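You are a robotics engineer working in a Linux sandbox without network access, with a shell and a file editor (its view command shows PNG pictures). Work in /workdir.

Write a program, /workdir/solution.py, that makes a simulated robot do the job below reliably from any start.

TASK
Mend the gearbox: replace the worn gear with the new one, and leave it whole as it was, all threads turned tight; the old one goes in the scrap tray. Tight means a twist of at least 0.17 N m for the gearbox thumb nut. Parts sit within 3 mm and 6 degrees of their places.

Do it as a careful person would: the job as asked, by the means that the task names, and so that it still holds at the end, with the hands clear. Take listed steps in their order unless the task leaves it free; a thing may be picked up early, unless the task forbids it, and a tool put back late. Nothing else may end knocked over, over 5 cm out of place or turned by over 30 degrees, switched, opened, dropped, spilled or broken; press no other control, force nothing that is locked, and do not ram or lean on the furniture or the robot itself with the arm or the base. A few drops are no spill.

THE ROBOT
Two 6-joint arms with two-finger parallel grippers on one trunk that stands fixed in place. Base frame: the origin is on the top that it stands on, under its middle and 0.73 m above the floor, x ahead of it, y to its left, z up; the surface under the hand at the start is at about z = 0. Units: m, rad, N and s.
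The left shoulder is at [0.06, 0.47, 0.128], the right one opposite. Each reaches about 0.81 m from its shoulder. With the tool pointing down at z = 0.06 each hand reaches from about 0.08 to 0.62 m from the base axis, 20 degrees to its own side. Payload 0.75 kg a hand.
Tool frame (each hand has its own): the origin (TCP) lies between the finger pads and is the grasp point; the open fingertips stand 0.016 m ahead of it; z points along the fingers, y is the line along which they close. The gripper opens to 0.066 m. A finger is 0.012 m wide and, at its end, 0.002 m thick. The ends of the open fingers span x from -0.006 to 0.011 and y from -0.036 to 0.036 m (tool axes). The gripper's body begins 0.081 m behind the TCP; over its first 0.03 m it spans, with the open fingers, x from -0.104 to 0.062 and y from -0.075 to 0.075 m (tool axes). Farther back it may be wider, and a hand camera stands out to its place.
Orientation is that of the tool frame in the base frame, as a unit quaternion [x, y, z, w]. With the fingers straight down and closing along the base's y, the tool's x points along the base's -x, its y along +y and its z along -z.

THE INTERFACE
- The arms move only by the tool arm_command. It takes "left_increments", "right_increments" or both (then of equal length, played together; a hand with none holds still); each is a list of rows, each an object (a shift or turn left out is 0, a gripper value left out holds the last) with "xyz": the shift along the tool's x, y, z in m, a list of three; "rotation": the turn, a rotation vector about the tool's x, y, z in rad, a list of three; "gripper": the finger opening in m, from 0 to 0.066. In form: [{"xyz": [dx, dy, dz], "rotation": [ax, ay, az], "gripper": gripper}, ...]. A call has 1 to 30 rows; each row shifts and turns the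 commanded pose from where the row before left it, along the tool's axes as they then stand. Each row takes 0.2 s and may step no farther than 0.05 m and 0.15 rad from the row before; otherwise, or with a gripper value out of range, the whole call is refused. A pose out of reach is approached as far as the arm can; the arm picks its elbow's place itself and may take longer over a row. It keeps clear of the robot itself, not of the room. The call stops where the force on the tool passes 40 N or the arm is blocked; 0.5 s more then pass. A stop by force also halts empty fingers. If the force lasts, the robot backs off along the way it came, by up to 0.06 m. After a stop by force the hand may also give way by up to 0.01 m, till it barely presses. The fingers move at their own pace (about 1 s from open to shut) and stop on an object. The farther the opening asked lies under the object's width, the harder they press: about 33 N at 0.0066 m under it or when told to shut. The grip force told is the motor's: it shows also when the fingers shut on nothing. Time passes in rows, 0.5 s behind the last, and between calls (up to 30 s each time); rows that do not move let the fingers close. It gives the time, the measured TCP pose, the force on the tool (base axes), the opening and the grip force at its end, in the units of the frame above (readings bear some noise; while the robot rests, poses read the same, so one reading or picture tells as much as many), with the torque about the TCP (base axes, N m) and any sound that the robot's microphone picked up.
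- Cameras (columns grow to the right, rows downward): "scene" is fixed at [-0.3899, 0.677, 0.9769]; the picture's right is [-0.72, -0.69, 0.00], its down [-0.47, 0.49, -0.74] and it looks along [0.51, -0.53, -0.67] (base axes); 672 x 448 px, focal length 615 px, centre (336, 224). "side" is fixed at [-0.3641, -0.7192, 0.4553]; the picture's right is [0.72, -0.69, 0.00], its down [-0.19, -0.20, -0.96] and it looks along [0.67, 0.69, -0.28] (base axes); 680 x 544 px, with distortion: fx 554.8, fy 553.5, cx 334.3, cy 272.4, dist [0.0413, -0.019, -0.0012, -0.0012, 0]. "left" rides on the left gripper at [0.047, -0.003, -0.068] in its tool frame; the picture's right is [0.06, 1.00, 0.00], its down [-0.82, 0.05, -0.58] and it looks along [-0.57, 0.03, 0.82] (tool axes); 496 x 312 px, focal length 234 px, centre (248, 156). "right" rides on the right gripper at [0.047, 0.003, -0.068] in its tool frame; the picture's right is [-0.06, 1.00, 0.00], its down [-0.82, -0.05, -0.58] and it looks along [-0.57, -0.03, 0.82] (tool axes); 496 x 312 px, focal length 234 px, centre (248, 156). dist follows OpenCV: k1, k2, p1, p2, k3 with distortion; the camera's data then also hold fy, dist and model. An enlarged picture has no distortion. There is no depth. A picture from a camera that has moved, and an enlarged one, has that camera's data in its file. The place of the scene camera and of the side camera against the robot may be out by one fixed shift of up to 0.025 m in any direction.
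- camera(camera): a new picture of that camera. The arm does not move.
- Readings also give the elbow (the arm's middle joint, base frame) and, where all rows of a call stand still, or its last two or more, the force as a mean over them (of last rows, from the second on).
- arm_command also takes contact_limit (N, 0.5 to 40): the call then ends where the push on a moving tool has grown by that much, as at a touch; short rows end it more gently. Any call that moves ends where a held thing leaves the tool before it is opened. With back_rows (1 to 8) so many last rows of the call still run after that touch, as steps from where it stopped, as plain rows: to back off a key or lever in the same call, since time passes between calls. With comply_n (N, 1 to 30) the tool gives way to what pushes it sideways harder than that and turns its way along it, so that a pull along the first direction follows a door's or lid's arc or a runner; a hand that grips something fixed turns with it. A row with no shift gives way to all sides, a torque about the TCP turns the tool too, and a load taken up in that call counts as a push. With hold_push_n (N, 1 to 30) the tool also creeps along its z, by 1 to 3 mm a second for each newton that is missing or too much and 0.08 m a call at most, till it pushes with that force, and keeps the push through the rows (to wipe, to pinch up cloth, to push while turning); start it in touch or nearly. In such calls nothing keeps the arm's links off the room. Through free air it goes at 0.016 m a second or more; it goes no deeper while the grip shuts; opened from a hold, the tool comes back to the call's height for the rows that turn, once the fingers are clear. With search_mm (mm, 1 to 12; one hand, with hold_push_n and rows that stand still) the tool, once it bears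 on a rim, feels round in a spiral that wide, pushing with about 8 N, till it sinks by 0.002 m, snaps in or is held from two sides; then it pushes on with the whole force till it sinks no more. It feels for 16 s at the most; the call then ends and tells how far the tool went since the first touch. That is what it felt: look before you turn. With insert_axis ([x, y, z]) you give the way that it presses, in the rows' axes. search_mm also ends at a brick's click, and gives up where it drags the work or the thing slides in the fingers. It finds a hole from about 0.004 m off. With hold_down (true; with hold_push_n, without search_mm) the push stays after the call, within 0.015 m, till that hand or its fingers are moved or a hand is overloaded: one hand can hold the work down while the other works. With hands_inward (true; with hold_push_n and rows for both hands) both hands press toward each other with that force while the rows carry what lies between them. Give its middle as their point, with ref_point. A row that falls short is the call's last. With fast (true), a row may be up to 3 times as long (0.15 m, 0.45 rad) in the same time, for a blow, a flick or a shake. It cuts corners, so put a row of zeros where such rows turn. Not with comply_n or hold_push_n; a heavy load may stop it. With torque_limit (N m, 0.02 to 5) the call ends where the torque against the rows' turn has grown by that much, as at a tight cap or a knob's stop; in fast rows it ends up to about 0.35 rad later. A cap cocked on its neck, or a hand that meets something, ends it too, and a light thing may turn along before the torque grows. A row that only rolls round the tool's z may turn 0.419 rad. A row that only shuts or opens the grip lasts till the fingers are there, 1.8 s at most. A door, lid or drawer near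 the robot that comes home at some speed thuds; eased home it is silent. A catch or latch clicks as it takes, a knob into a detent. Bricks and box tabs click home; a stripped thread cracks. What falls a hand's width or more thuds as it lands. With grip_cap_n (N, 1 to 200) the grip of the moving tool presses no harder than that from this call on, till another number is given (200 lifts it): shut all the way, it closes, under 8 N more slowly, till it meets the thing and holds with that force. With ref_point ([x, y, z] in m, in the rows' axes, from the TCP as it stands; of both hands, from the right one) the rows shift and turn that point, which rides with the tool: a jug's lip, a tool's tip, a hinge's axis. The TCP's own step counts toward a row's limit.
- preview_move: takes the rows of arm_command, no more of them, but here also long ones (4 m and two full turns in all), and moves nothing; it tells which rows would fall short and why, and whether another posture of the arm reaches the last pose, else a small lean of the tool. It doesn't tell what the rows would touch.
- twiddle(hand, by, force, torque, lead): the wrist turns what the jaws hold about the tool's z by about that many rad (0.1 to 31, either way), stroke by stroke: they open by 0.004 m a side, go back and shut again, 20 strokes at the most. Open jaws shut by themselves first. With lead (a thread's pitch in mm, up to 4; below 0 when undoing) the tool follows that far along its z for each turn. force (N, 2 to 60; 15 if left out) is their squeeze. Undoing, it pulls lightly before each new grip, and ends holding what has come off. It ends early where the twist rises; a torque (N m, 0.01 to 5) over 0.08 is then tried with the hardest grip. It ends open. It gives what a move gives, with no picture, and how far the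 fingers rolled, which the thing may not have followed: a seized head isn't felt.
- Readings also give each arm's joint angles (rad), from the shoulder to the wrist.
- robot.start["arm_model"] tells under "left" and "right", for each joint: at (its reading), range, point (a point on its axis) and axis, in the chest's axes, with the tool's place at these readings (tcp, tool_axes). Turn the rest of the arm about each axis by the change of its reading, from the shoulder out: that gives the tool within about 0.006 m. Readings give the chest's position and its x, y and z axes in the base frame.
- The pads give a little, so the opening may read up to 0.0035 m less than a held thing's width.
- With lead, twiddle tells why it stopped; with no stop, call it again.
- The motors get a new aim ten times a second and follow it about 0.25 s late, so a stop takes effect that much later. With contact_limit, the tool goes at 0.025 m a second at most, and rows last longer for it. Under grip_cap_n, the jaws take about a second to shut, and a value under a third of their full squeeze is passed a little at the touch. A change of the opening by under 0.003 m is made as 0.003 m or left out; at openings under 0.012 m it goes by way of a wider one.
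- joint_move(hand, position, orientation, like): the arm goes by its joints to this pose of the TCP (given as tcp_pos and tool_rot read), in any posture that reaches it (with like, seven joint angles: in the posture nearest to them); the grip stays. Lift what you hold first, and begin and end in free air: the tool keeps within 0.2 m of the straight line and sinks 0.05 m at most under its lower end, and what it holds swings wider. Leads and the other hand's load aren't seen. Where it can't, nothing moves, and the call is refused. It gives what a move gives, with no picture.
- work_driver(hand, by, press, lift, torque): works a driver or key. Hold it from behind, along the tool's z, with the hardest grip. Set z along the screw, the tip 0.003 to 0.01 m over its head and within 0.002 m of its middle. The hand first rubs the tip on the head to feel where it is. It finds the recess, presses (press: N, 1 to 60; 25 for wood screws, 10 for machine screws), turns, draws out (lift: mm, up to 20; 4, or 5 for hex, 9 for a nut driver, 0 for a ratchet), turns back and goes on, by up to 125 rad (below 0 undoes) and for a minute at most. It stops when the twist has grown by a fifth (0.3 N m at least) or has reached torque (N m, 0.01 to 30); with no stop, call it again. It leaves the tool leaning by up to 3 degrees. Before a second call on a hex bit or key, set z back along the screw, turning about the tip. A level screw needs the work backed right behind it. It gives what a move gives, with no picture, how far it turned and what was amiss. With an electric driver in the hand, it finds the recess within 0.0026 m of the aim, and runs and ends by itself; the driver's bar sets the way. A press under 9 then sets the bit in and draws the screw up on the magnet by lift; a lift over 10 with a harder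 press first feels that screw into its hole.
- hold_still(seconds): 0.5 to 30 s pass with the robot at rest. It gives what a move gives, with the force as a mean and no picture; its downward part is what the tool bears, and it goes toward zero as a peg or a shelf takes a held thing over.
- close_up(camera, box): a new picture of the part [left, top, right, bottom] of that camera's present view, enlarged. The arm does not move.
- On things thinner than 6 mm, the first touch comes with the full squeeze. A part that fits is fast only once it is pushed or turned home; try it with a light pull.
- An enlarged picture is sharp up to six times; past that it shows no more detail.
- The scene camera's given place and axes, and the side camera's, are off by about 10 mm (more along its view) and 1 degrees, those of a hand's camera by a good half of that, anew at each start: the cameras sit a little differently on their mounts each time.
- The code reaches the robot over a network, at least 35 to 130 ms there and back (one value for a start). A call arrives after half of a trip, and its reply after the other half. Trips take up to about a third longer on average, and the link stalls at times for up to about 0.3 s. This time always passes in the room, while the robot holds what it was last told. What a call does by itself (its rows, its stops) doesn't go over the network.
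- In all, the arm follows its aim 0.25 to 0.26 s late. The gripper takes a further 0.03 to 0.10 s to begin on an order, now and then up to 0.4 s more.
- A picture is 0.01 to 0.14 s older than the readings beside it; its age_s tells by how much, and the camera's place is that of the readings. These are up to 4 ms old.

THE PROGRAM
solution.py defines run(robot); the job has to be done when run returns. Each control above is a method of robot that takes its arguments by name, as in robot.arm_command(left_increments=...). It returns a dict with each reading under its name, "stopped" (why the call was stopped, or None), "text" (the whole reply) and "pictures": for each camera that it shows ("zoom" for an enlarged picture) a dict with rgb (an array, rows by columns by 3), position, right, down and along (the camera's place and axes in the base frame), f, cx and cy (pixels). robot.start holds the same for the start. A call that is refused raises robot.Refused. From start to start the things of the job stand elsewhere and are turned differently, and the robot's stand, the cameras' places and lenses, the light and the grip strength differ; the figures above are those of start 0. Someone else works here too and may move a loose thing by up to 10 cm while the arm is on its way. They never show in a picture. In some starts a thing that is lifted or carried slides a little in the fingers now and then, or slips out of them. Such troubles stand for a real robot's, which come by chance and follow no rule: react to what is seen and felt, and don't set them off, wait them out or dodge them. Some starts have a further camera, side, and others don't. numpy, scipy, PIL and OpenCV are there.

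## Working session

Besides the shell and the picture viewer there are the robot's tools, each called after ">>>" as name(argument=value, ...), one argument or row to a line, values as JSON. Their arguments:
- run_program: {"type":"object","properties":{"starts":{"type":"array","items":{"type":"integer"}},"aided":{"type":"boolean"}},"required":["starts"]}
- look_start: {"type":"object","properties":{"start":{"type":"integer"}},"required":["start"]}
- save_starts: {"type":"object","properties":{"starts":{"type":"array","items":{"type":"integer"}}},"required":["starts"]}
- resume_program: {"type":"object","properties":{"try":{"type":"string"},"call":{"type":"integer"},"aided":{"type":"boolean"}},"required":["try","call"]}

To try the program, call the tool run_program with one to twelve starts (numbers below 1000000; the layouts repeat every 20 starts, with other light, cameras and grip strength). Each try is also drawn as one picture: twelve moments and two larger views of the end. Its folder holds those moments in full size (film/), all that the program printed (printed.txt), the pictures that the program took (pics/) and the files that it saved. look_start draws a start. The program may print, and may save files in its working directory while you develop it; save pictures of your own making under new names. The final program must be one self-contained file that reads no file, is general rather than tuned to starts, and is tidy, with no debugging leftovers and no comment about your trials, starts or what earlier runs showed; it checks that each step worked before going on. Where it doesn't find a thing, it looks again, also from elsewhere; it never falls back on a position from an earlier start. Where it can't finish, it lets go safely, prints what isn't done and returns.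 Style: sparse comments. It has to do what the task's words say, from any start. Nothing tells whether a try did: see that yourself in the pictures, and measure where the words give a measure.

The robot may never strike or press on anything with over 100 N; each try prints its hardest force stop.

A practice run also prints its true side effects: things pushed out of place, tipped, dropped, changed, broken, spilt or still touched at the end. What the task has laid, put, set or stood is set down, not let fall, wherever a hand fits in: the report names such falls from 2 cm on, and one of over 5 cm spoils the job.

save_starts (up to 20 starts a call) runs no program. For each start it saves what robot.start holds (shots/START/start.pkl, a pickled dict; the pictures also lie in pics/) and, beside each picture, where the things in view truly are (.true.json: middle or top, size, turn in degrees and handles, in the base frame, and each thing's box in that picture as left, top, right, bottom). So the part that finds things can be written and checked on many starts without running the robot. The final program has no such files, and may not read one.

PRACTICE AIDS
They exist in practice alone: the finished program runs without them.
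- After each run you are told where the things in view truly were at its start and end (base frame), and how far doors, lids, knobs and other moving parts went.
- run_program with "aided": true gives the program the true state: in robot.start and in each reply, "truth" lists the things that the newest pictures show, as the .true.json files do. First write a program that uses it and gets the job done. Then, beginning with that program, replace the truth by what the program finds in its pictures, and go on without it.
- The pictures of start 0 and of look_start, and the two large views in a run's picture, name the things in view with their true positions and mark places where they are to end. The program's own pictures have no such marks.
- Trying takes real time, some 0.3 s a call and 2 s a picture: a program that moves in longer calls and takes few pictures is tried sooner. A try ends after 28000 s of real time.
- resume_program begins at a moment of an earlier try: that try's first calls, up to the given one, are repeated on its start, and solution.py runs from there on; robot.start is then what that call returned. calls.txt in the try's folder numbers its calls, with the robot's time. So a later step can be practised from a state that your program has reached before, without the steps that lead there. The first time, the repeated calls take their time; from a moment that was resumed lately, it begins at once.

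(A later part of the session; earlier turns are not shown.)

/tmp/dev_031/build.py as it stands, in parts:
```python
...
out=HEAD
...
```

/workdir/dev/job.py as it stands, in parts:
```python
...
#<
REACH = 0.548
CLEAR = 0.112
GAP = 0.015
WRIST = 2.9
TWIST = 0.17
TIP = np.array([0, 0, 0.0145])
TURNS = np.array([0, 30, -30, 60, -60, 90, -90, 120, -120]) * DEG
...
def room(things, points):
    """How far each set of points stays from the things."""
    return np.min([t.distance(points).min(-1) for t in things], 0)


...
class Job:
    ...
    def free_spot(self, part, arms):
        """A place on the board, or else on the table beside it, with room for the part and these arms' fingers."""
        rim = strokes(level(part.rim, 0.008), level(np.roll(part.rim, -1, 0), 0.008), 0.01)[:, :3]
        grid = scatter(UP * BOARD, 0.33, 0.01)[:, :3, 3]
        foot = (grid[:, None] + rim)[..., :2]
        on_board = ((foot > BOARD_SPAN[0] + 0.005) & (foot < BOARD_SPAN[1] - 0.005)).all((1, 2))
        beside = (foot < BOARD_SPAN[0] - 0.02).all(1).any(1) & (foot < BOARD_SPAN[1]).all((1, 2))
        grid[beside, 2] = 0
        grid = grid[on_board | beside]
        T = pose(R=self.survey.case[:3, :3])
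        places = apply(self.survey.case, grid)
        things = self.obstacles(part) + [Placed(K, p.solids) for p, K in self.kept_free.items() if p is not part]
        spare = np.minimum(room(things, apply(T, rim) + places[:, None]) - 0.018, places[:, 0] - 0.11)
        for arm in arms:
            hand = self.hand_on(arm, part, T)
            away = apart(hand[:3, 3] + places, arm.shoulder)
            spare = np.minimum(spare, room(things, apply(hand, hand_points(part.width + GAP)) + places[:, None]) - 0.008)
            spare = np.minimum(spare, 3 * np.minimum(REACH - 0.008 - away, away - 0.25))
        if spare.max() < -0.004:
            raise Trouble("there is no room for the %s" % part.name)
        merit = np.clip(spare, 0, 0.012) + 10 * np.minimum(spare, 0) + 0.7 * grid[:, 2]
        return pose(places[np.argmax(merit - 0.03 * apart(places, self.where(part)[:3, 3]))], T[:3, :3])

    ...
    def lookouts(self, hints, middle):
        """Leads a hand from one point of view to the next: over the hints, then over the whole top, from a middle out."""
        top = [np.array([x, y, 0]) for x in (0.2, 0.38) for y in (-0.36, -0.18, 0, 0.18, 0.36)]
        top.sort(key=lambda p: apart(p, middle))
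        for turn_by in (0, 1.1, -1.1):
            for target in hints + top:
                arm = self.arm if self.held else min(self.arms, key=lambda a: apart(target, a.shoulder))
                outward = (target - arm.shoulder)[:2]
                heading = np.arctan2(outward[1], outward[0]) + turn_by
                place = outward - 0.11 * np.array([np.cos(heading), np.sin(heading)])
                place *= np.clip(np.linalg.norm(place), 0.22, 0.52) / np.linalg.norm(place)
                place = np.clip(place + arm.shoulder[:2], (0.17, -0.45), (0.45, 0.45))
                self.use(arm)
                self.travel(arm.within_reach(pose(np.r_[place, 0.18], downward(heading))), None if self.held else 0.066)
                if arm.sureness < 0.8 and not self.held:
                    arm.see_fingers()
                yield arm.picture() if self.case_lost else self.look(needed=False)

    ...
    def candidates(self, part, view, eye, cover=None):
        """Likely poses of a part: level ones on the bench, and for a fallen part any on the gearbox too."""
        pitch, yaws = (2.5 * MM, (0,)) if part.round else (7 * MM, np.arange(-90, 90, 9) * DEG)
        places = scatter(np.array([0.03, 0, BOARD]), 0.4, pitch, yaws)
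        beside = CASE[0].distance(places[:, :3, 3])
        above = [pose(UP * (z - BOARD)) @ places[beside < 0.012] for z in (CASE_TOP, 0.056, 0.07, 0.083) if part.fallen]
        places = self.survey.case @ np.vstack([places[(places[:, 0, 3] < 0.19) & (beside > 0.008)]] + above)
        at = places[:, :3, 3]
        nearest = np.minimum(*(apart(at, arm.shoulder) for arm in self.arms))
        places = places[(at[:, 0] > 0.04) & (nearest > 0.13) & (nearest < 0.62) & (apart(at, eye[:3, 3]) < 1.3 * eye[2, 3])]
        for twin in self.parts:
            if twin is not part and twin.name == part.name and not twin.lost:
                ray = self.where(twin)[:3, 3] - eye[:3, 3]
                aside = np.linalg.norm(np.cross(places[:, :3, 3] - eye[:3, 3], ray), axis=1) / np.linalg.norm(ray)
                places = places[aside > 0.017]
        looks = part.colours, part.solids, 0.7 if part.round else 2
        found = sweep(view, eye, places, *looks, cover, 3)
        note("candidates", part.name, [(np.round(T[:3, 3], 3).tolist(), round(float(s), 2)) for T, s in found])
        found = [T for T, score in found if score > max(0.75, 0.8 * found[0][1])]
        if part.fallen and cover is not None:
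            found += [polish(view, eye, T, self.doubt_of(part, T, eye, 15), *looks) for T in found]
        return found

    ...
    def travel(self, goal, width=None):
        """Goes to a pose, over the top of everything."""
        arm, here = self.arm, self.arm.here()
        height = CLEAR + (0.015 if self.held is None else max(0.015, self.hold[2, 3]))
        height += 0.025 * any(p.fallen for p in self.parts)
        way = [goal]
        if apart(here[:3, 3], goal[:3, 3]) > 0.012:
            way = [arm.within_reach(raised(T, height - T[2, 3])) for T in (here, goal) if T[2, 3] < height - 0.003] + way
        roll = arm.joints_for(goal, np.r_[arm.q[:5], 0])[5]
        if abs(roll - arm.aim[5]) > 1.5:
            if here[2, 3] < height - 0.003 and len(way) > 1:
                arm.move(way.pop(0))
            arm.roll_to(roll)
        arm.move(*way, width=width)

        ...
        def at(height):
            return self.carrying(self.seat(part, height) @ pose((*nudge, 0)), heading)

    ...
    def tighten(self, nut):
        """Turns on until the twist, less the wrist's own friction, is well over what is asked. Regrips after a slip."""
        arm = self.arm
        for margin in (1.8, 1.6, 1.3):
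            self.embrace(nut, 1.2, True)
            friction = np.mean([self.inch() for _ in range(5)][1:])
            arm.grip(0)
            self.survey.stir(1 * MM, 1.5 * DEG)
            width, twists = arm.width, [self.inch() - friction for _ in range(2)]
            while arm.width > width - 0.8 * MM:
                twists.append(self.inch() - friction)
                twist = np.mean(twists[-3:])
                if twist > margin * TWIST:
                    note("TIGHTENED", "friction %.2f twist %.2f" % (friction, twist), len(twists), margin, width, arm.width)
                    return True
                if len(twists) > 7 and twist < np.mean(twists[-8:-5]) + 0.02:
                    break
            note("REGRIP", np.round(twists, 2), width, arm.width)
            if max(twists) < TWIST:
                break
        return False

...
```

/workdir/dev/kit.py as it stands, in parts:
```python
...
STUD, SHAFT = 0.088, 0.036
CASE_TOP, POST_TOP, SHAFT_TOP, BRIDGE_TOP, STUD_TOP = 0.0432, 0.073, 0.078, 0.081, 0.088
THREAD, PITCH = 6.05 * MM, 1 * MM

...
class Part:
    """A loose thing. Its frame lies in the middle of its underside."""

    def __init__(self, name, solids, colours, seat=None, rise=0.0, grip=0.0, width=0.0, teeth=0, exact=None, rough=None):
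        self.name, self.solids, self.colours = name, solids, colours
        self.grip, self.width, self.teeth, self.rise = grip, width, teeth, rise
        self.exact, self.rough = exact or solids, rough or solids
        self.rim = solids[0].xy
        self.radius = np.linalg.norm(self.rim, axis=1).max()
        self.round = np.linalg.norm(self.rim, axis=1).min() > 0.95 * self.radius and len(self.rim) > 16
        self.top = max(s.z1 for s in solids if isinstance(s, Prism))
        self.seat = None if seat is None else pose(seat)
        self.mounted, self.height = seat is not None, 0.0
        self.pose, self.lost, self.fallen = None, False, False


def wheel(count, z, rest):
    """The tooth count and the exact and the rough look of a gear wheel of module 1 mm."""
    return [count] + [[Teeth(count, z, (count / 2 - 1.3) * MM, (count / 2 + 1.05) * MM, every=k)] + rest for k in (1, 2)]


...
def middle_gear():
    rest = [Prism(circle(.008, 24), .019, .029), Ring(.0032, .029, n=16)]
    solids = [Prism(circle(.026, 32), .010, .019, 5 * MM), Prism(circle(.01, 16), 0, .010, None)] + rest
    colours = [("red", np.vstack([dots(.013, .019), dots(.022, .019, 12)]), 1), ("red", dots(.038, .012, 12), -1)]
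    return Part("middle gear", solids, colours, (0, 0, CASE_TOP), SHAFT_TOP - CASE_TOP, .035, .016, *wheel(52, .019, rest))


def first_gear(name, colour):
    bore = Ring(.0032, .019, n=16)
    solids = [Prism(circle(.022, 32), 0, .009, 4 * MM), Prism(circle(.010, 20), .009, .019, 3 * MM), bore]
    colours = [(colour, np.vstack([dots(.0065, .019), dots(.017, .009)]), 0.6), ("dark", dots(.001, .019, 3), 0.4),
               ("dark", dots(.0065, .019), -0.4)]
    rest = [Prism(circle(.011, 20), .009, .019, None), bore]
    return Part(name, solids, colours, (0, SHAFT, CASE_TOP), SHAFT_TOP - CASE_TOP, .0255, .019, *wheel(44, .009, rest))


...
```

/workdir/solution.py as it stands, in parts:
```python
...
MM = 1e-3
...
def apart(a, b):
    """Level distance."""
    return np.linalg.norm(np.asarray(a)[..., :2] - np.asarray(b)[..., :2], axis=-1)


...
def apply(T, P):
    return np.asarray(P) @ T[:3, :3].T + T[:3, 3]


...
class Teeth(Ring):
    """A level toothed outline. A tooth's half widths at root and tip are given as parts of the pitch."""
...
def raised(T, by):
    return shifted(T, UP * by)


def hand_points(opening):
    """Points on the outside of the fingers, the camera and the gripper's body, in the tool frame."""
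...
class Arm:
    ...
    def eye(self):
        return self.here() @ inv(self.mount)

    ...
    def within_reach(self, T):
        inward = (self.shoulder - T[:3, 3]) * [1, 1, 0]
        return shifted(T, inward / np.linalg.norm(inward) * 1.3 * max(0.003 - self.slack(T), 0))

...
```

```bash
cd /workdir; python3 - <<'E'
def sub(p,*pairs):
    s=open(p).read()
    for a,b in pairs:
        assert s.count(a)==1,(p,a)
        s=s.replace(a,b)
    open(p,'w').write(s)
sub('dev/kit.py',
('''    def __init__(self, name, solids, colours, seat=None, rise=0.0, grip=0.0, width=0.0, teeth=0, exact=None, rough=None):
''','''    def __init__(self, name, solids, colours, seat=None, rise=0.0, grip=0.0, width=0.0,
                 teeth=0, exact=None, rough=None):
'''),
('''    return [count] + [[Teeth(count, z, (count / 2 - 1.3) * MM, (count / 2 + 1.05) * MM, every=k)] + rest for k in (1, 2)]
''','''    root, tip = (count / 2 - 1.3) * MM, (count / 2 + 1.05) * MM
    return [count] + [[Teeth(count, z, root, tip, every=k)] + rest for k in (1, 2)]
'''),
('''    return Part("middle gear", solids, colours, (0, 0, CASE_TOP), SHAFT_TOP - CASE_TOP, .035, .016, *wheel(52, .019, rest))
''','''    return Part("middle gear", solids, colours, (0, 0, CASE_TOP), SHAFT_LENGTH, .035, .016, *wheel(52, .019, rest))
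'''),
('''(0, SHAFT, CASE_TOP), SHAFT_TOP - CASE_TOP, .0255''','''(0, SHAFT, CASE_TOP), SHAFT_LENGTH, .0255'''),
('''THREAD, PITCH =''','''SHAFT_LENGTH = SHAFT_TOP - CASE_TOP
THREAD, PITCH ='''),
('''    """A loose thing. Its frame lies in the middle of its underside."""
''','''    """A loose thing. Its frame lies in the middle of its underside.

    It has to rise by so much to leave its seat, and is held with the TCP at the height grip, where it is width wide.
    """
'''))
sub('dev/job.py',
('''            spare = np.minimum(spare, room(things, apply(hand, hand_points(part.width + GAP)) + places[:, None]) - 0.008)
''','''            fingers = apply(hand, hand_points(part.width + GAP))
            spare = np.minimum(spare, room(things, fingers + places[:, None]) - 0.008)
'''),
('''"""Leads a hand from one point of view to the next: over the hints, then over the whole top, from a middle out."""''',
 '''"""Leads a hand from one point of view to the next: over the hints, then over the bench, from a middle out."""'''),
('''        places = places[(at[:, 0] > 0.04) & (nearest > 0.13) & (nearest < 0.62) & (apart(at, eye[:3, 3]) < 1.3 * eye[2, 3])]
''','''        in_reach = (at[:, 0] > 0.04) & (nearest > 0.13) & (nearest < 0.62)
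        places = places[in_reach & (apart(at, eye[:3, 3]) < 1.3 * eye[2, 3])]
'''),
('''            way = [arm.within_reach(raised(T, height - T[2, 3])) for T in (here, goal) if T[2, 3] < height - 0.003] + way
''','''            low = [T for T in (here, goal) if T[2, 3] < height - 0.003]
            way = [arm.within_reach(raised(T, height - T[2, 3])) for T in low] + way
'''),
('''REACH = 0.548
CLEAR = 0.112
GAP = 0.015
WRIST = 2.9
TWIST = 0.17
''','''REACH = 0.548  # from the shoulder, with the fingers straight down
CLEAR = 0.112  # a height over everything on the bench
GAP = 0.015  # how much wider than a part the fingers open
WRIST = 2.9  # how far the wrist turns to either side
TWIST = 0.17
'''),
('''        """Turns on until the twist, less the wrist's own friction, is well over what is asked. Regrips after a slip."""''',
 '''        """Turns until the twist, less the wrist's own friction, is well over what is asked. Regrips after a slip."""'''))
E
python3 dev/build.py final; awk 'length>120 {print FNR": "length": "$0}' solution.py; python3 -m pyflakes solution.py 2>&1 | head; (time python3 dev/mock.py 3) 2>&1 | tail -8
```

```text
unused in edges {'eye'}
unused in hides {'margin', 'eye'}
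never used: []
long lines: [] lines 1587
python3.13: No module named pyflakes
The gearbox is mended.
3 t 552 calls 227 pics 108 far 0.518 room (np.float64(0.0218), 208, array([ 0.325, -0.113,  0.021])) short [] l:thumb(110,120) r:thumb(-89,-139) r:bridge(100,-79) r:middle(-9,-159) l:worn(0,178)

real	0m8.940s
user	0m8.480s
sys	0m0.481s
```

>>> run_program(
  starts=[400,401,402,403,404,405,406,407,408,409,410,411],
  aided=false,
)

```text
start 400: the program ran to its end; ended at 724 s after 429 calls; force stops 0; side effects: none; picture: runs/032_start400/film.png
truly, at the start (base frame, m): output gear middle [0.175, -0.001, 0.048], turned -90.0 degrees; new gear middle [0.295, -0.178, 0.019], turned 165.0 degrees; middle gear middle [0.175, 0.035, 0.058], turned -90.0 degrees; bearing bridge middle [0.175, 0.035, 0.077], turned -90.0 degrees; gearbox thumb nut middle [0.175, 0.123, 0.089], turned -90.0 degrees; gearbox thumb nut middle [0.175, -0.053, 0.089], turned -90.0 degrees; worn gear middle [0.175, 0.071, 0.053], turned -90.0 degrees; scrap top [0.175, 0.213, 0.013], turned -90.0 degrees; dust cloth middle [0.351, 0.424, 0.001], its own corners [[0.218, 0.56, 0.002], [0.214, 0.3, 0.001], [0.477, 0.293, 0.001], [0.48, 0.553, 0.002]], 100% lying open; scrap tray middle [0.175, 0.213, 0.02], turned -90.0 degrees; gearbox leaflet middle [0.486, 0.026, 0.133], turned -91.0 degrees; gearbox case middle [0.2, 0.035, 0.049], turned -90.0 degrees; gearbox board middle [0.21, 0.035, 0.005], turned -90.0 degrees
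truly, at the end (base frame, m): output gear middle [0.176, -0.001, 0.048], turned -90.0 degrees; new gear middle [0.176, 0.07, 0.053], turned 165.0 degrees; middle gear middle [0.176, 0.034, 0.058], turned -89.0 degrees; bearing bridge middle [0.176, 0.034, 0.077], turned -90.0 degrees; gearbox thumb nut middle [0.176, 0.122, 0.089], turned 39.0 degrees; gearbox thumb nut middle [0.175, -0.054, 0.089], turned 37.0 degrees; worn gear middle [0.177, 0.212, 0.023], turned -89.0 degrees; scrap top [0.175, 0.212, 0.013], turned -90.0 degrees; dust cloth middle [0.351, 0.424, 0.001], its own corners [[0.218, 0.56, 0.002], [0.214, 0.3, 0.001], [0.477, 0.293, 0.001], [0.48, 0.553, 0.002]], 100% lying open; scrap tray middle [0.175, 0.212, 0.02], turned -90.0 degrees; gearbox leaflet middle [0.486, 0.026, 0.133], turned -91.0 degrees; gearbox case middle [0.201, 0.034, 0.049], turned -90.0 degrees; gearbox board middle [0.21, 0.033, 0.005], turned -90.0 degrees
Trying again: the new gear slid in the fingers
The gearbox is mended.

start 401: the program ran to its end; ended at 690 s after 409 calls; force stops 0; side effects: none; picture: runs/032_start401/film.png
truly, at the start (base frame, m): output gear middle [0.225, -0.051, 0.048], turned -90.0 degrees; new gear middle [0.261, -0.226, 0.019], turned 34.0 degrees; middle gear middle [0.225, -0.015, 0.058], turned -90.0 degrees; bearing bridge middle [0.225, -0.015, 0.077], turned -90.0 degrees; gearbox thumb nut middle [0.225, 0.073, 0.089], turned -90.0 degrees; gearbox thumb nut middle [0.225, -0.103, 0.089], turned -90.0 degrees; worn gear middle [0.225, 0.021, 0.053], turned -90.0 degrees; scrap top [0.225, 0.163, 0.013], turned -90.0 degrees; gearbox case middle [0.25, -0.015, 0.049], turned -90.0 degrees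; scrap tray middle [0.225, 0.163, 0.02], turned -90.0 degrees; dust cloth middle [0.401, 0.374, 0.001], its own corners [[0.268, 0.51, 0.002], [0.264, 0.25, 0.001], [0.527, 0.243, 0.001], [0.53, 0.503, 0.002]], 100% lying open; gearbox board middle [0.26, -0.015, 0.005], turned -90.0 degrees; gearbox leaflet middle [0.528, -0.025, 0.133], turned -89.0 degrees
truly, at the end (base frame, m): output gear middle [0.221, -0.05, 0.048], turned -91.0 degrees; new gear middle [0.222, 0.022, 0.053], turned 33.0 degrees; middle gear middle [0.222, -0.015, 0.058], turned -91.0 degrees; bearing bridge middle [0.221, -0.015, 0.077], turned -91.0 degrees; gearbox thumb nut middle [0.223, 0.073, 0.089], turned 38.0 degrees; gearbox thumb nut middle [0.22, -0.103, 0.089], turned 38.0 degrees; worn gear middle [0.225, 0.159, 0.023], turned -91.0 degrees; scrap top [0.225, 0.163, 0.013], turned -90.0 degrees; dust cloth middle [0.401, 0.374, 0.001], its own corners [[0.268, 0.51, 0.002], [0.264, 0.25, 0.001], [0.527, 0.243, 0.001], [0.53, 0.503, 0.002]], 100% lying open; scrap tray middle [0.225, 0.163, 0.02], turned -90.0 degrees; gearbox leaflet middle [0.528, -0.025, 0.133], turned -89.0 degrees; gearbox board middle [0.26, -0.015, 0.005], turned -90.0 degrees; gearbox case middle [0.247, -0.015, 0.049], turned -91.0 degrees
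The gearbox is mended.

start 402: the program ran to its end; ended at 613 s after 358 calls; force stops 0; side effects: none; picture: runs/032_start402/film.png
truly, at the start (base frame, m): output gear middle [0.175, -0.151, 0.048], turned -90.0 degrees; new gear middle [0.267, -0.354, 0.015], turned -6.0 degrees; middle gear middle [0.175, -0.115, 0.058], turned -90.0 degrees; bearing bridge middle [0.175, -0.115, 0.077], turned -90.0 degrees; gearbox thumb nut middle [0.175, -0.027, 0.089], turned -90.0 degrees; gearbox thumb nut middle [0.175, -0.203, 0.089], turned -90.0 degrees; worn gear middle [0.175, -0.079, 0.053], turned -90.0 degrees; scrap top [0.175, 0.063, 0.013], turned -90.0 degrees; scrap tray middle [0.175, 0.063, 0.02], turned -90.0 degrees; gearbox case middle [0.2, -0.115, 0.049], turned -90.0 degrees; gearbox board middle [0.21, -0.115, 0.005], turned -90.0 degrees; gearbox leaflet middle [0.481, -0.131, 0.133], turned -88.0 degrees; dust cloth middle [0.351, 0.274, 0.001], its own corners [[0.218, 0.41, 0.002], [0.214, 0.15, 0.001], [0.477, 0.143, 0.001], [0.48, 0.403, 0.002]], 100% lying open
truly, at the end (base frame, m): output gear middle [0.174, -0.153, 0.048], turned -89.0 degrees; new gear middle [0.174, -0.081, 0.053], turned -7.0 degrees; middle gear middle [0.174, -0.117, 0.058], turned -89.0 degrees; bearing bridge middle [0.174, -0.117, 0.077], turned -89.0 degrees; gearbox thumb nut middle [0.173, -0.029, 0.089], turned 43.0 degrees; gearbox thumb nut middle [0.175, -0.205, 0.089], turned 39.0 degrees; worn gear middle [0.177, 0.063, 0.023], turned -60.0 degrees; scrap top [0.175, 0.063, 0.013], turned -90.0 degrees; dust cloth middle [0.351, 0.274, 0.001], its own corners [[0.218, 0.41, 0.002], [0.214, 0.15, 0.001], [0.477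, 0.143, 0.001], [0.48, 0.403, 0.002]], 100% lying open; gearbox leaflet middle [0.481, -0.131, 0.133], turned -88.0 degrees; gearbox board middle [0.211, -0.115, 0.005], turned -90.0 degrees; gearbox case middle [0.199, -0.117, 0.049], turned -89.0 degrees; scrap tray middle [0.175, 0.063, 0.02], turned -90.0 degrees
The gearbox is mended.

start 403: the program ran to its end; ended at 669 s after 371 calls; force stops 0; side effects: none; picture: runs/032_start403/film.png
truly, at the start (base frame, m): output gear middle [0.225, -0.051, 0.048], turned -90.0 degrees; new gear middle [0.273, -0.228, 0.019], turned -110.0 degrees; middle gear middle [0.225, -0.015, 0.058], turned -90.0 degrees; bearing bridge middle [0.225, -0.015, 0.077], turned -90.0 degrees; gearbox thumb nut middle [0.225, 0.073, 0.089], turned -90.0 degrees; gearbox thumb nut middle [0.225, -0.103, 0.089], turned -90.0 degrees; worn gear middle [0.225, 0.021, 0.053], turned -90.0 degrees; scrap top [0.225, 0.163, 0.013], turned -90.0 degrees; gearbox case middle [0.25, -0.015, 0.049], turned -90.0 degrees; gearbox leaflet middle [0.525, -0.015, 0.133], turned -90.0 degrees; scrap tray middle [0.225, 0.163, 0.02], turned -90.0 degrees; gearbox board middle [0.26, -0.015, 0.005], turned -90.0 degrees; dust cloth middle [0.401, 0.374, 0.001], its own corners [[0.268, 0.51, 0.002], [0.264, 0.25, 0.001], [0.527, 0.243, 0.001], [0.53, 0.503, 0.002]], 100% lying open
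truly, at the end (base frame, m): output gear middle [0.228, -0.048, 0.048], turned -89.0 degrees; new gear middle [0.227, 0.024, 0.053], turned -108.0 degrees; middle gear middle [0.227, -0.011, 0.058], turned -89.0 degrees; bearing bridge middle [0.228, -0.011, 0.077], turned -89.0 degrees; gearbox thumb nut middle [0.226, 0.076, 0.089], turned 41.0 degrees; gearbox thumb nut middle [0.229, -0.1, 0.089], turned 24.0 degrees; worn gear middle [0.227, 0.162, 0.023], turned -89.0 degrees; scrap top [0.226, 0.164, 0.013], turned -90.0 degrees; dust cloth middle [0.401, 0.374, 0.001], its own corners [[0.268, 0.51, 0.002], [0.264, 0.25, 0.001], [0.527, 0.243, 0.001], [0.53, 0.503, 0.002]], 100% lying open; scrap tray middle [0.226, 0.164, 0.02], turned -90.0 degrees; gearbox leaflet middle [0.525, -0.015, 0.133], turned -90.0 degrees; gearbox board middle [0.262, -0.012, 0.005], turned -90.0 degrees
Trying again: the bridge is not where it was
The gearbox is mended.

start 404: the program ran to its end; ended at 681 s after 382 calls; force stops 0; side effects: none; picture: runs/032_start404/film.png
truly, at the start (base frame, m): output gear middle [0.175, -0.001, 0.048], turned -90.0 degrees; new gear middle [0.248, -0.208, 0.014], turned 92.0 degrees; middle gear middle [0.175, 0.035, 0.058], turned -90.0 degrees; bearing bridge middle [0.175, 0.035, 0.077], turned -90.0 degrees; gearbox thumb nut middle [0.175, 0.123, 0.089], turned -90.0 degrees; gearbox thumb nut middle [0.175, -0.053, 0.089], turned -90.0 degrees; worn gear middle [0.175, 0.071, 0.053], turned -90.0 degrees; scrap top [0.175, 0.213, 0.013], turned -90.0 degrees; gearbox case middle [0.2, 0.035, 0.049], turned -90.0 degrees; gearbox board middle [0.21, 0.035, 0.005], turned -90.0 degrees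; gearbox leaflet middle [0.488, 0.035, 0.133], turned -91.0 degrees; scrap tray middle [0.175, 0.213, 0.02], turned -90.0 degrees; dust cloth middle [0.351, 0.424, 0.001], its own corners [[0.218, 0.56, 0.002], [0.214, 0.3, 0.001], [0.477, 0.293, 0.001], [0.48, 0.553, 0.002]], 100% lying open
truly, at the end (base frame, m): output gear middle [0.175, -0.003, 0.048], turned -91.0 degrees; new gear middle [0.176, 0.069, 0.053], turned 91.0 degrees; middle gear middle [0.176, 0.033, 0.058], turned -91.0 degrees; bearing bridge middle [0.176, 0.033, 0.077], turned -91.0 degrees; gearbox thumb nut middle [0.177, 0.121, 0.089], turned 40.0 degrees; gearbox thumb nut middle [0.174, -0.055, 0.089], turned 42.0 degrees; worn gear middle [0.174, 0.209, 0.023], turned -91.0 degrees; scrap top [0.175, 0.211, 0.013], turned -90.0 degrees; dust cloth middle [0.351, 0.424, 0.001], its own corners [[0.218, 0.56, 0.002], [0.214, 0.3, 0.001], [0.477, 0.293, 0.001], [0.48, 0.553, 0.002]], 100% lying open; scrap tray middle [0.175, 0.211, 0.02], turned -90.0 degrees; gearbox leaflet middle [0.488, 0.035, 0.133], turned -91.0 degrees; gearbox case middle [0.2, 0.033, 0.049], turned -91.0 degrees
Trying again: the new gear is not where it was
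The gearbox is mended.

start 405: the program ran to its end; ended at 642 s after 366 calls; force stops 0; side effects: none; picture: runs/032_start405/film.png
truly, at the start (base frame, m): output gear middle [0.175, -0.051, 0.048], turned -90.0 degrees; new gear middle [0.292, -0.212, 0.019], turned 25.0 degrees; middle gear middle [0.175, -0.015, 0.058], turned -90.0 degrees; bearing bridge middle [0.175, -0.015, 0.077], turned -90.0 degrees; gearbox thumb nut middle [0.175, 0.073, 0.089], turned -90.0 degrees; gearbox thumb nut middle [0.175, -0.103, 0.089], turned -90.0 degrees; worn gear middle [0.175, 0.021, 0.053], turned -90.0 degrees; scrap top [0.175, 0.163, 0.013], turned -90.0 degrees; gearbox leaflet middle [0.476, -0.034, 0.133], turned -91.0 degrees; gearbox board middle [0.21, -0.015, 0.005], turned -90.0 degrees; gearbox case middle [0.2, -0.015, 0.049], turned -90.0 degrees; scrap tray middle [0.175, 0.163, 0.02], turned -90.0 degrees; dust cloth middle [0.351, 0.374, 0.001], its own corners [[0.218, 0.51, 0.002], [0.214, 0.25, 0.001], [0.477, 0.243, 0.001], [0.48, 0.503, 0.002]], 100% lying open
truly, at the end (base frame, m): output gear middle [0.175, -0.048, 0.048], turned -90.0 degrees; new gear middle [0.176, 0.024, 0.053], turned 18.0 degrees; middle gear middle [0.175, -0.012, 0.058], turned -91.0 degrees; bearing bridge middle [0.175, -0.012, 0.077], turned -90.0 degrees; gearbox thumb nut middle [0.176, 0.076, 0.089], turned -20.0 degrees; gearbox thumb nut middle [0.174, -0.1, 0.089], turned 35.0 degrees; worn gear middle [0.176, 0.16, 0.023], turned -90.0 degrees; scrap top [0.175, 0.163, 0.013], turned -90.0 degrees; dust cloth middle [0.351, 0.374, 0.001], its own corners [[0.218, 0.51, 0.002], [0.214, 0.25, 0.001], [0.477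, 0.243, 0.001], [0.48, 0.503, 0.002]], 100% lying open; scrap tray middle [0.175, 0.163, 0.02], turned -90.0 degrees; gearbox leaflet middle [0.476, -0.034, 0.133], turned -91.0 degrees
The gearbox is mended.

start 406: the program ran to its end; ended at 698 s after 402 calls; force stops 0; side effects: none; picture: runs/032_start406/film.png
truly, at the start (base frame, m): output gear middle [0.325, -0.101, 0.048], turned -90.0 degrees; new gear middle [0.341, -0.283, 0.019], turned 44.0 degrees; middle gear middle [0.325, -0.065, 0.058], turned -90.0 degrees; bearing bridge middle [0.325, -0.065, 0.077], turned -90.0 degrees; gearbox thumb nut middle [0.325, 0.023, 0.089], turned -90.0 degrees; gearbox thumb nut middle [0.325, -0.153, 0.089], turned -90.0 degrees; worn gear middle [0.325, -0.029, 0.053], turned -90.0 degrees; scrap top [0.325, 0.113, 0.013], turned -90.0 degrees; scrap tray middle [0.325, 0.113, 0.02], turned -90.0 degrees; gearbox case middle [0.35, -0.065, 0.049], turned -90.0 degrees; gearbox board middle [0.36, -0.065, 0.005], turned -90.0 degrees; gearbox leaflet middle [0.625, -0.057, 0.133], turned -90.0 degrees; dust cloth middle [0.501, 0.324, 0.001], its own corners [[0.368, 0.46, 0.002], [0.364, 0.2, 0.001], [0.627, 0.193, 0.001], [0.63, 0.453, 0.002]], 100% lying open
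truly, at the end (base frame, m): output gear middle [0.322, -0.103, 0.048], turned -89.0 degrees; new gear middle [0.32, -0.031, 0.053], turned 46.0 degrees; middle gear middle [0.321, -0.067, 0.058], turned -89.0 degrees; bearing bridge middle [0.32, -0.068, 0.077], turned -88.0 degrees; gearbox thumb nut middle [0.319, 0.021, 0.089], turned 43.0 degrees; gearbox thumb nut middle [0.323, -0.155, 0.089], turned 38.0 degrees; worn gear middle [0.328, 0.11, 0.023], turned -90.0 degrees; scrap top [0.325, 0.113, 0.013], turned -90.0 degrees; dust cloth middle [0.501, 0.324, 0.001], its own corners [[0.368, 0.46, 0.002], [0.364, 0.2, 0.001], [0.627, 0.193, 0.001], [0.63, 0.453, 0.002]], 100% lying open; scrap tray middle [0.325, 0.113, 0.02], turned -90.0 degrees; gearbox case middle [0.346, -0.066, 0.049], turned -89.0 degrees; gearbox board middle [0.36, -0.066, 0.005], turned -90.0 degrees
The gearbox is mended.

start 407: the program ran to its end; ended at 670 s after 383 calls; force stops 0; side effects: none; picture: runs/032_start407/film.png
truly, at the start (base frame, m): output gear middle [0.175, -0.151, 0.048], turned -90.0 degrees; new gear middle [0.325, -0.299, 0.019], turned -1.0 degrees; middle gear middle [0.175, -0.115, 0.058], turned -90.0 degrees; bearing bridge middle [0.175, -0.115, 0.077], turned -90.0 degrees; gearbox thumb nut middle [0.175, -0.027, 0.089], turned -90.0 degrees; gearbox thumb nut middle [0.175, -0.203, 0.089], turned -90.0 degrees; worn gear middle [0.175, -0.079, 0.053], turned -90.0 degrees; scrap top [0.175, 0.063, 0.013], turned -90.0 degrees; scrap tray middle [0.175, 0.063, 0.02], turned -90.0 degrees; gearbox case middle [0.2, -0.115, 0.049], turned -90.0 degrees; gearbox leaflet middle [0.482, -0.097, 0.133], turned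 -92.0 degrees; gearbox board middle [0.21, -0.115, 0.005], turned -90.0 degrees; dust cloth middle [0.351, 0.274, 0.001], its own corners [[0.218, 0.41, 0.002], [0.214, 0.15, 0.001], [0.477, 0.143, 0.001], [0.48, 0.403, 0.002]], 100% lying open
truly, at the end (base frame, m): output gear middle [0.175, -0.147, 0.048], turned -90.0 degrees; new gear middle [0.174, -0.075, 0.053], turned -1.0 degrees; middle gear middle [0.175, -0.111, 0.058], turned -90.0 degrees; bearing bridge middle [0.175, -0.111, 0.077], turned -90.0 degrees; gearbox thumb nut middle [0.174, -0.023, 0.089], turned 74.0 degrees; gearbox thumb nut middle [0.175, -0.199, 0.089], turned 39.0 degrees; worn gear middle [0.176, 0.064, 0.023], turned -60.0 degrees; scrap top [0.175, 0.064, 0.013], turned -90.0 degrees; dust cloth middle [0.351, 0.274, 0.001], its own corners [[0.218, 0.41, 0.002], [0.214, 0.15, 0.001], [0.477, 0.143, 0.001], [0.48, 0.403, 0.002]], 100% lying open; gearbox leaflet middle [0.482, -0.097, 0.133], turned -92.0 degrees; gearbox board middle [0.211, -0.112, 0.005], turned -90.0 degrees; gearbox case middle [0.199, -0.111, 0.049], turned -90.0 degrees; scrap tray middle [0.175, 0.064, 0.02], turned -90.0 degrees
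The gearbox is mended.

start 408: the program ran to its end; ended at 715 s after 432 calls; force stops 0; side effects: none; picture: runs/032_start408/film.png
truly, at the start (base frame, m): output gear middle [0.225, -0.101, 0.048], turned -90.0 degrees; new gear middle [0.341, -0.256, 0.019], turned 24.0 degrees; middle gear middle [0.225, -0.065, 0.058], turned -90.0 degrees; bearing bridge middle [0.225, -0.065, 0.077], turned -90.0 degrees; gearbox thumb nut middle [0.225, 0.023, 0.089], turned -90.0 degrees; gearbox thumb nut middle [0.225, -0.153, 0.089], turned -90.0 degrees; worn gear middle [0.225, -0.029, 0.053], turned -90.0 degrees; scrap top [0.225, 0.113, 0.013], turned -90.0 degrees; scrap tray middle [0.225, 0.113, 0.02], turned -90.0 degrees; gearbox case middle [0.25, -0.065, 0.049], turned -90.0 degrees; gearbox board middle [0.26, -0.065, 0.005], turned -90.0 degrees; gearbox leaflet middle [0.532, -0.062, 0.133], turned -91.0 degrees; dust cloth middle [0.401, 0.324, 0.001], its own corners [[0.268, 0.46, 0.002], [0.264, 0.2, 0.001], [0.527, 0.193, 0.001], [0.53, 0.453, 0.002]], 100% lying open
truly, at the end (base frame, m): output gear middle [0.224, -0.1, 0.048], turned -90.0 degrees; new gear middle [0.225, -0.028, 0.053], turned 23.0 degrees; middle gear middle [0.225, -0.064, 0.058], turned -90.0 degrees; bearing bridge middle [0.225, -0.063, 0.077], turned -90.0 degrees; gearbox thumb nut middle [0.224, 0.024, 0.089], turned 29.0 degrees; gearbox thumb nut middle [0.225, -0.152, 0.089], turned 40.0 degrees; worn gear middle [0.227, 0.111, 0.023], turned -89.0 degrees; scrap top [0.225, 0.113, 0.013], turned -90.0 degrees; dust cloth middle [0.401, 0.324, 0.001], its own corners [[0.268, 0.46, 0.002], [0.264, 0.2, 0.001], [0.527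, 0.193, 0.001], [0.53, 0.453, 0.002]], 100% lying open; scrap tray middle [0.225, 0.113, 0.02], turned -90.0 degrees; gearbox leaflet middle [0.532, -0.062, 0.133], turned -91.0 degrees; gearbox board middle [0.261, -0.064, 0.005], turned -90.0 degrees; gearbox case middle [0.249, -0.064, 0.049], turned -90.0 degrees
The gearbox is mended.

start 409: the program ran to its end; ended at 691 s after 416 calls; force stops 0; side effects: none; picture: runs/032_start409/film.png
truly, at the start (base frame, m): output gear middle [0.225, -0.101, 0.048], turned -90.0 degrees; new gear middle [0.375, -0.238, 0.019], turned -29.0 degrees; middle gear middle [0.225, -0.065, 0.058], turned -90.0 degrees; bearing bridge middle [0.225, -0.065, 0.077], turned -90.0 degrees; gearbox thumb nut middle [0.225, 0.023, 0.089], turned -90.0 degrees; gearbox thumb nut middle [0.225, -0.153, 0.089], turned -90.0 degrees; worn gear middle [0.225, -0.029, 0.053], turned -90.0 degrees; scrap top [0.225, 0.113, 0.013], turned -90.0 degrees; scrap tray middle [0.225, 0.113, 0.02], turned -90.0 degrees; gearbox leaflet middle [0.534, -0.078, 0.133], turned -91.0 degrees; gearbox case middle [0.25, -0.065, 0.049], turned -90.0 degrees; gearbox board middle [0.26, -0.065, 0.005], turned -90.0 degrees; dust cloth middle [0.401, 0.324, 0.001], its own corners [[0.268, 0.46, 0.002], [0.264, 0.2, 0.001], [0.527, 0.193, 0.001], [0.53, 0.453, 0.002]], 100% lying open
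truly, at the end (base frame, m): output gear middle [0.226, -0.1, 0.048], turned -91.0 degrees; new gear middle [0.227, -0.028, 0.053], turned -30.0 degrees; middle gear middle [0.226, -0.064, 0.058], turned -91.0 degrees; bearing bridge middle [0.227, -0.064, 0.077], turned -91.0 degrees; gearbox thumb nut middle [0.227, 0.024, 0.089], turned 32.0 degrees; gearbox thumb nut middle [0.226, -0.152, 0.089], turned 45.0 degrees; worn gear middle [0.229, 0.106, 0.023], turned -90.0 degrees; scrap top [0.227, 0.112, 0.013], turned -90.0 degrees; dust cloth middle [0.401, 0.324, 0.001], its own corners [[0.268, 0.46, 0.002], [0.264, 0.2, 0.001], [0.527, 0.193, 0.001], [0.53, 0.453, 0.002]], 100% lying open; scrap tray middle [0.227, 0.112, 0.02], turned -90.0 degrees; gearbox leaflet middle [0.534, -0.078, 0.133], turned -91.0 degrees; gearbox board middle [0.262, -0.066, 0.005], turned -90.0 degrees; gearbox case middle [0.251, -0.064, 0.049], turned -91.0 degrees
The gearbox is mended.

start 410: the program ran to its end; ended at 694 s after 407 calls; force stops 0; side effects: none; picture: runs/032_start410/film.png
truly, at the start (base frame, m): output gear middle [0.325, -0.001, 0.048], turned -90.0 degrees; new gear middle [0.474, -0.16, 0.019], turned -100.0 degrees; middle gear middle [0.325, 0.035, 0.058], turned -90.0 degrees; bearing bridge middle [0.325, 0.035, 0.077], turned -90.0 degrees; gearbox thumb nut middle [0.325, 0.123, 0.089], turned -90.0 degrees; gearbox thumb nut middle [0.325, -0.053, 0.089], turned -90.0 degrees; worn gear middle [0.325, 0.071, 0.053], turned -90.0 degrees; scrap top [0.325, 0.213, 0.013], turned -90.0 degrees; gearbox case middle [0.35, 0.035, 0.049], turned -90.0 degrees; gearbox board middle [0.36, 0.035, 0.005],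 turned -90.0 degrees; scrap tray middle [0.325, 0.213, 0.02], turned -90.0 degrees; gearbox leaflet middle [0.636, 0.058, 0.133], turned -90.0 degrees; dust cloth middle [0.501, 0.424, 0.001], its own corners [[0.368, 0.56, 0.002], [0.364, 0.3, 0.001], [0.627, 0.293, 0.001], [0.63, 0.553, 0.002]], 100% lying open
truly, at the end (base frame, m): output gear middle [0.323, -0.002, 0.048], turned -91.0 degrees; new gear middle [0.325, 0.069, 0.053], turned -104.0 degrees; middle gear middle [0.324, 0.034, 0.058], turned -91.0 degrees; bearing bridge middle [0.324, 0.033, 0.077], turned -91.0 degrees; gearbox thumb nut middle [0.326, 0.122, 0.089], turned 46.0 degrees; gearbox thumb nut middle [0.322, -0.054, 0.089], turned 43.0 degrees; worn gear middle [0.328, 0.21, 0.023], turned -91.0 degrees; scrap top [0.326, 0.212, 0.013], turned -90.0 degrees; dust cloth middle [0.501, 0.424, 0.001], its own corners [[0.368, 0.56, 0.002], [0.364, 0.3, 0.001], [0.627, 0.293, 0.001], [0.63, 0.553, 0.002]], 100% lying open; scrap tray middle [0.326, 0.212, 0.02], turned -90.0 degrees; gearbox case middle [0.349, 0.033, 0.049], turned -91.0 degrees; gearbox board middle [0.361, 0.034, 0.005], turned -90.0 degrees
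The gearbox is mended.

start 411: the program ran to its end; ended at 666 s after 383 calls; force stops 0; side effects: none; picture: runs/032_start411/film.png
truly, at the start (base frame, m): output gear middle [0.275, -0.201, 0.048], turned -90.0 degrees; new gear middle [0.424, -0.291, 0.019], turned 83.0 degrees; middle gear middle [0.275, -0.165, 0.058], turned -90.0 degrees; bearing bridge middle [0.275, -0.165, 0.077], turned -90.0 degrees; gearbox thumb nut middle [0.275, -0.077, 0.089], turned -90.0 degrees; gearbox thumb nut middle [0.275, -0.253, 0.089], turned -90.0 degrees; worn gear middle [0.275, -0.129, 0.053], turned -90.0 degrees; scrap top [0.275, 0.013, 0.013], turned -90.0 degrees; scrap tray middle [0.275, 0.013, 0.02], turned -90.0 degrees; gearbox case middle [0.3, -0.165, 0.049], turned -90.0 degrees; gearbox board middle [0.31, -0.165, 0.005], turned -90.0 degrees; dust cloth middle [0.451, 0.224, 0.001], its own corners [[0.318, 0.36, 0.002], [0.314, 0.1, 0.001], [0.577, 0.093, 0.001], [0.58, 0.353, 0.002]], 100% lying open; gearbox leaflet middle [0.579, -0.2, 0.133], turned -88.0 degrees
truly, at the end (base frame, m): output gear middle [0.275, -0.199, 0.048], turned -89.0 degrees; new gear middle [0.274, -0.126, 0.053], turned 82.0 degrees; middle gear middle [0.274, -0.163, 0.058], turned -90.0 degrees; bearing bridge middle [0.275, -0.163, 0.077], turned -89.0 degrees; gearbox thumb nut middle [0.273, -0.075, 0.089], turned 12.0 degrees; gearbox thumb nut middle [0.276, -0.251, 0.089], turned 42.0 degrees; worn gear middle [0.273, 0.017, 0.023], turned -90.0 degrees; scrap top [0.274, 0.016, 0.013], turned -91.0 degrees; dust cloth middle [0.451, 0.224, 0.001], its own corners [[0.318, 0.36, 0.002], [0.314, 0.1, 0.001], [0.577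, 0.093, 0.001], [0.58, 0.353, 0.002]], 100% lying open; gearbox case middle [0.299, -0.162, 0.049], turned -89.0 degrees; gearbox board middle [0.312, -0.162, 0.005], turned -90.0 degrees; gearbox leaflet middle [0.579, -0.2, 0.133], turned -88.0 degrees; scrap tray middle [0.274, 0.016, 0.02], turned -91.0 degrees
Trying again: the scrap tray is not where it was
The gearbox is mended.
```

View /workdir/runs/032_start401/film.png

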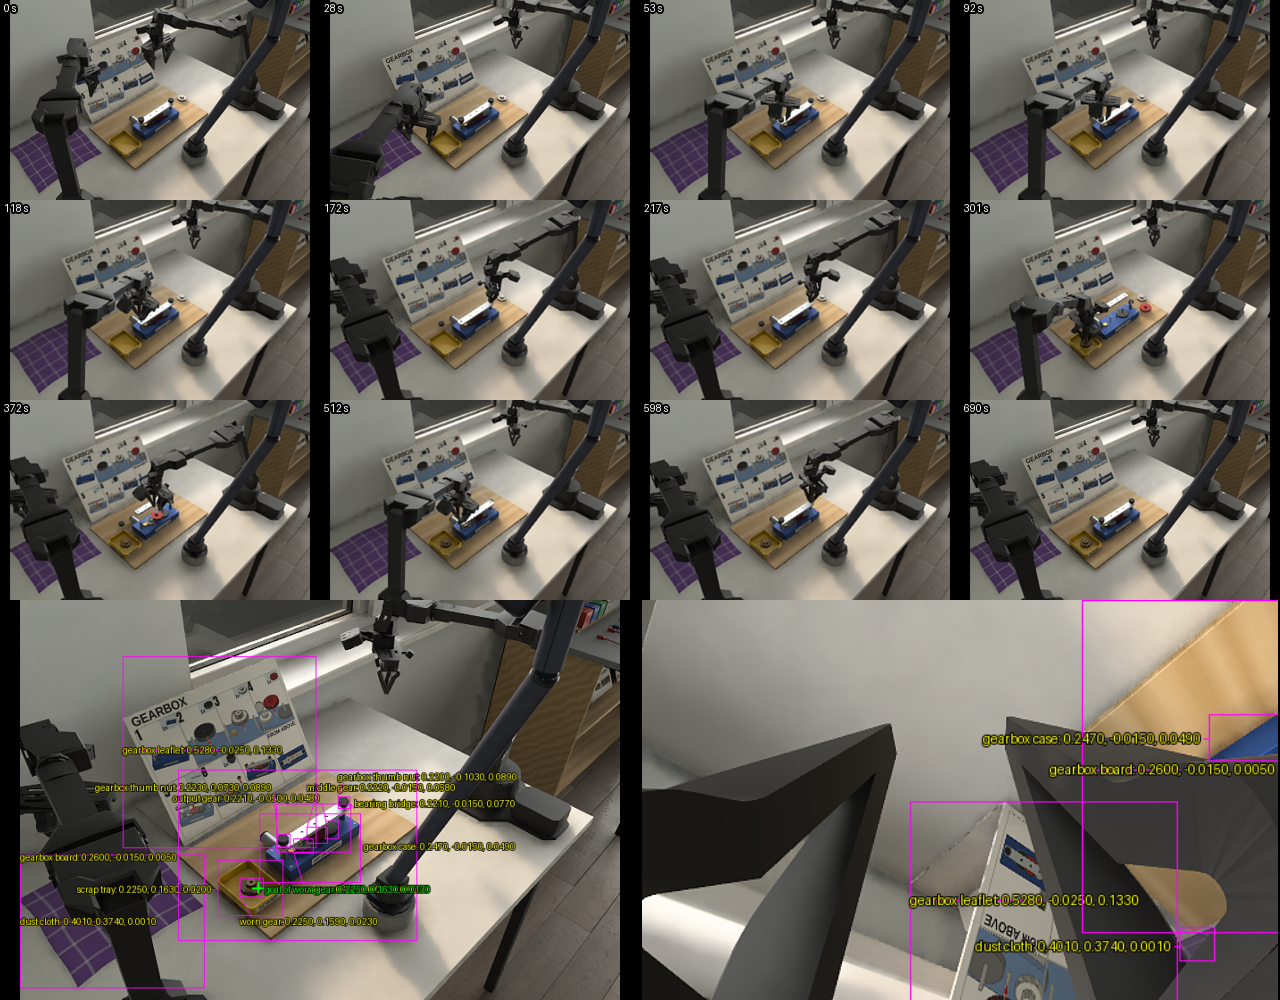

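```bash
cd /workdir; cp solution.py /tmp/final_032.py; cp solution.py dev/final_032.py; ls runs/032_start401 runs/032_start401/film; head -5 runs/032_start401/calls.txt
```

```text
runs/032_start401:
calls.txt
film
film.png
pics
printed.txt
solution.py

runs/032_start401/film:
00_0s.png
01_28s.png
02_53s.png
03_92s.png
04_118s.png
05_172s.png
06_217s.png
07_301s.png
08_372s.png
09_512s.png
10_598s.png
11_690s.png
1 1.2 s arm_command
2 1.3 s camera
3 2.7 s arm_command
4 2.8 s camera
5 4.8 s arm_command
```

```bash
cd /workdir; cat dev/slips.py; python3 dev/slips.py 2>&1 | tail -40; grep -l "left the tool" runs/0[123]*/log.txt runs/032*/printed.txt
```

```text
import sys,glob
sys.path.insert(0,'/workdir/dev')
from ana import *
for p in sorted(sum((glob.glob('/workdir/runs/%s*/log.txt'%b) for b in sys.argv[1:]),[])):
    L=open(p).read().split('\n')
    for i,l in enumerate(L):
        if 'STOP' in l and 'left the tool' in l:
            t=float(l.split()[1]); step=[x for x in L[:i] if x.startswith('=== STEP')][-1].split('call')[0]
            rec=loadall(p[:-7]+'rec.pkl'); r=[x for x in rec if x[2].get('clock')==t and x[2].get('stopped')][0]; side='left' if 'left hand' in l else 'right'
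            print(p[14:26],step,t,r[2][side+'_tcp_pos'],len(list(r[1].values())[0]),l.split('stopped')[1][:12],[x for x in L[:i] if x.startswith(('GRIP','PULL'))][-1][:30],r[2]['text'][-150:].replace('\n',' ') if 0 else '')
            print('    ',[x for x in L[i:] if x.startswith(' see')][0][:200])
runs/019_start88/log.txt
runs/019_start97/log.txt
runs/019_start98/log.txt
runs/021_start111/log.txt
runs/024_start134/log.txt
runs/026_start130/log.txt
runs/026_start132/log.txt
runs/031_start188/log.txt
runs/031_start189/log.txt
runs/031_start193/log.txt
```

```bash
cd /workdir; python3 dev/slips.py 019 021 024 026 031 2>&1 | cut -c1-260; cat runs/020_start*/printed.txt | sort | uniq -c
```

```text
019_start88/ === STEP 3 take off the bridge  261.3 [0.3671, -0.0855, 0.0458] 14  in row 14 ( GRIP bridge 254.8 0.0272 [ 0.1 
      see  130_bridge r 271.0 0.49 135 col 1.00 moved [-3.5 -0.4  4.6  3.3 -4.9 -0.3] at [371.5 -67.3   4.3] tilt 6.0 [([0.366, -0.066, 0.013], 0)]
019_start97/ === STEP 7 fit the middle gear  378.5 [0.252, -0.217, 0.1591] 15  in row 5 (r GRIP middle gear 375.1 0.0145  
      see  213_middle r 383.3 0.67 179 col 1.00 moved [-0.1 -0.2 -0.2  0.2 -0.  -0.4] at [ 264.3 -217.8    9.2] tilt 0.2 [([0.268, -0.223, 0.024], 0)]
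019_start98/ === STEP 7 fit the middle gear  357.5 [0.2047, -0.2223, 0.0598] 4  in row 4 (r GRIP middle gear 356.1 0.0144  
      see  203_middle r 364.8 0.58 156 col 1.00 moved [-1.   0.1  1.2  0.4 -0.4  0.2] at [ 203.8 -220.2    7.8] tilt 0.5 [([0.208, -0.224, 0.024], 0)]
Traceback (most recent call last):
  File "/workdir/dev/slips.py", line 10, in <module>
    print(p[14:26],step,t,r[2][side+'_tcp_pos'],len(list(r[1].values())[0]),l.split('stopped')[1][:12],[x for x in L[:i] if x.startswith(('GRIP','PULL'))][-1][:30],r[2]['text'][-150:].replace('\n',' ') if 0 else '')
                                                                                                       ~~~~~~~~~~~~~~~~~~~~~~~~~~~~~~~~~~~~~~~~~~~~~~~~~~~^^^^
IndexError: list index out of range
      2 Giving up at 'take off the thumb nut': it went wrong too often.
      2 Not done: take off the thumb nut; take off the thumb nut; take off the bridge; take off the middle gear; lay the worn gear in the scrap tray; fit the new gear; fit the middle gear; fit the bridge; screw the thumb nut on tight; screw the thumb nut on tight.
     10 The gearbox is mended.
      1 Trying again: stopped in row 11 (left hand): the held thing left the tool
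      1 Trying again: stopped in row 3 (left hand): the force on the tool passed its limit at 44 N (the readings are from after the stop)
      1 Trying again: stopped in row 3 (left hand): the force on the tool passed its limit at 45 N (the readings are from after the stop)
      1 Trying again: stopped in row 3 (left hand): the force on the tool passed its limit at 46 N (the readings are from after the stop)
      1 Trying again: stopped in row 7 (right hand): the held thing left the tool
      3 Trying again: stopped in row 8 (right hand): the held thing left the tool
      2 Trying again: the fingers lost the thumb nut
      5 Trying again: the gearbox is not where it was
      1 Trying again: the middle gear slid in the fingers
      2 Trying again: the new gear is not where it was
      2 Trying again: the thumb nut is not where it was
```

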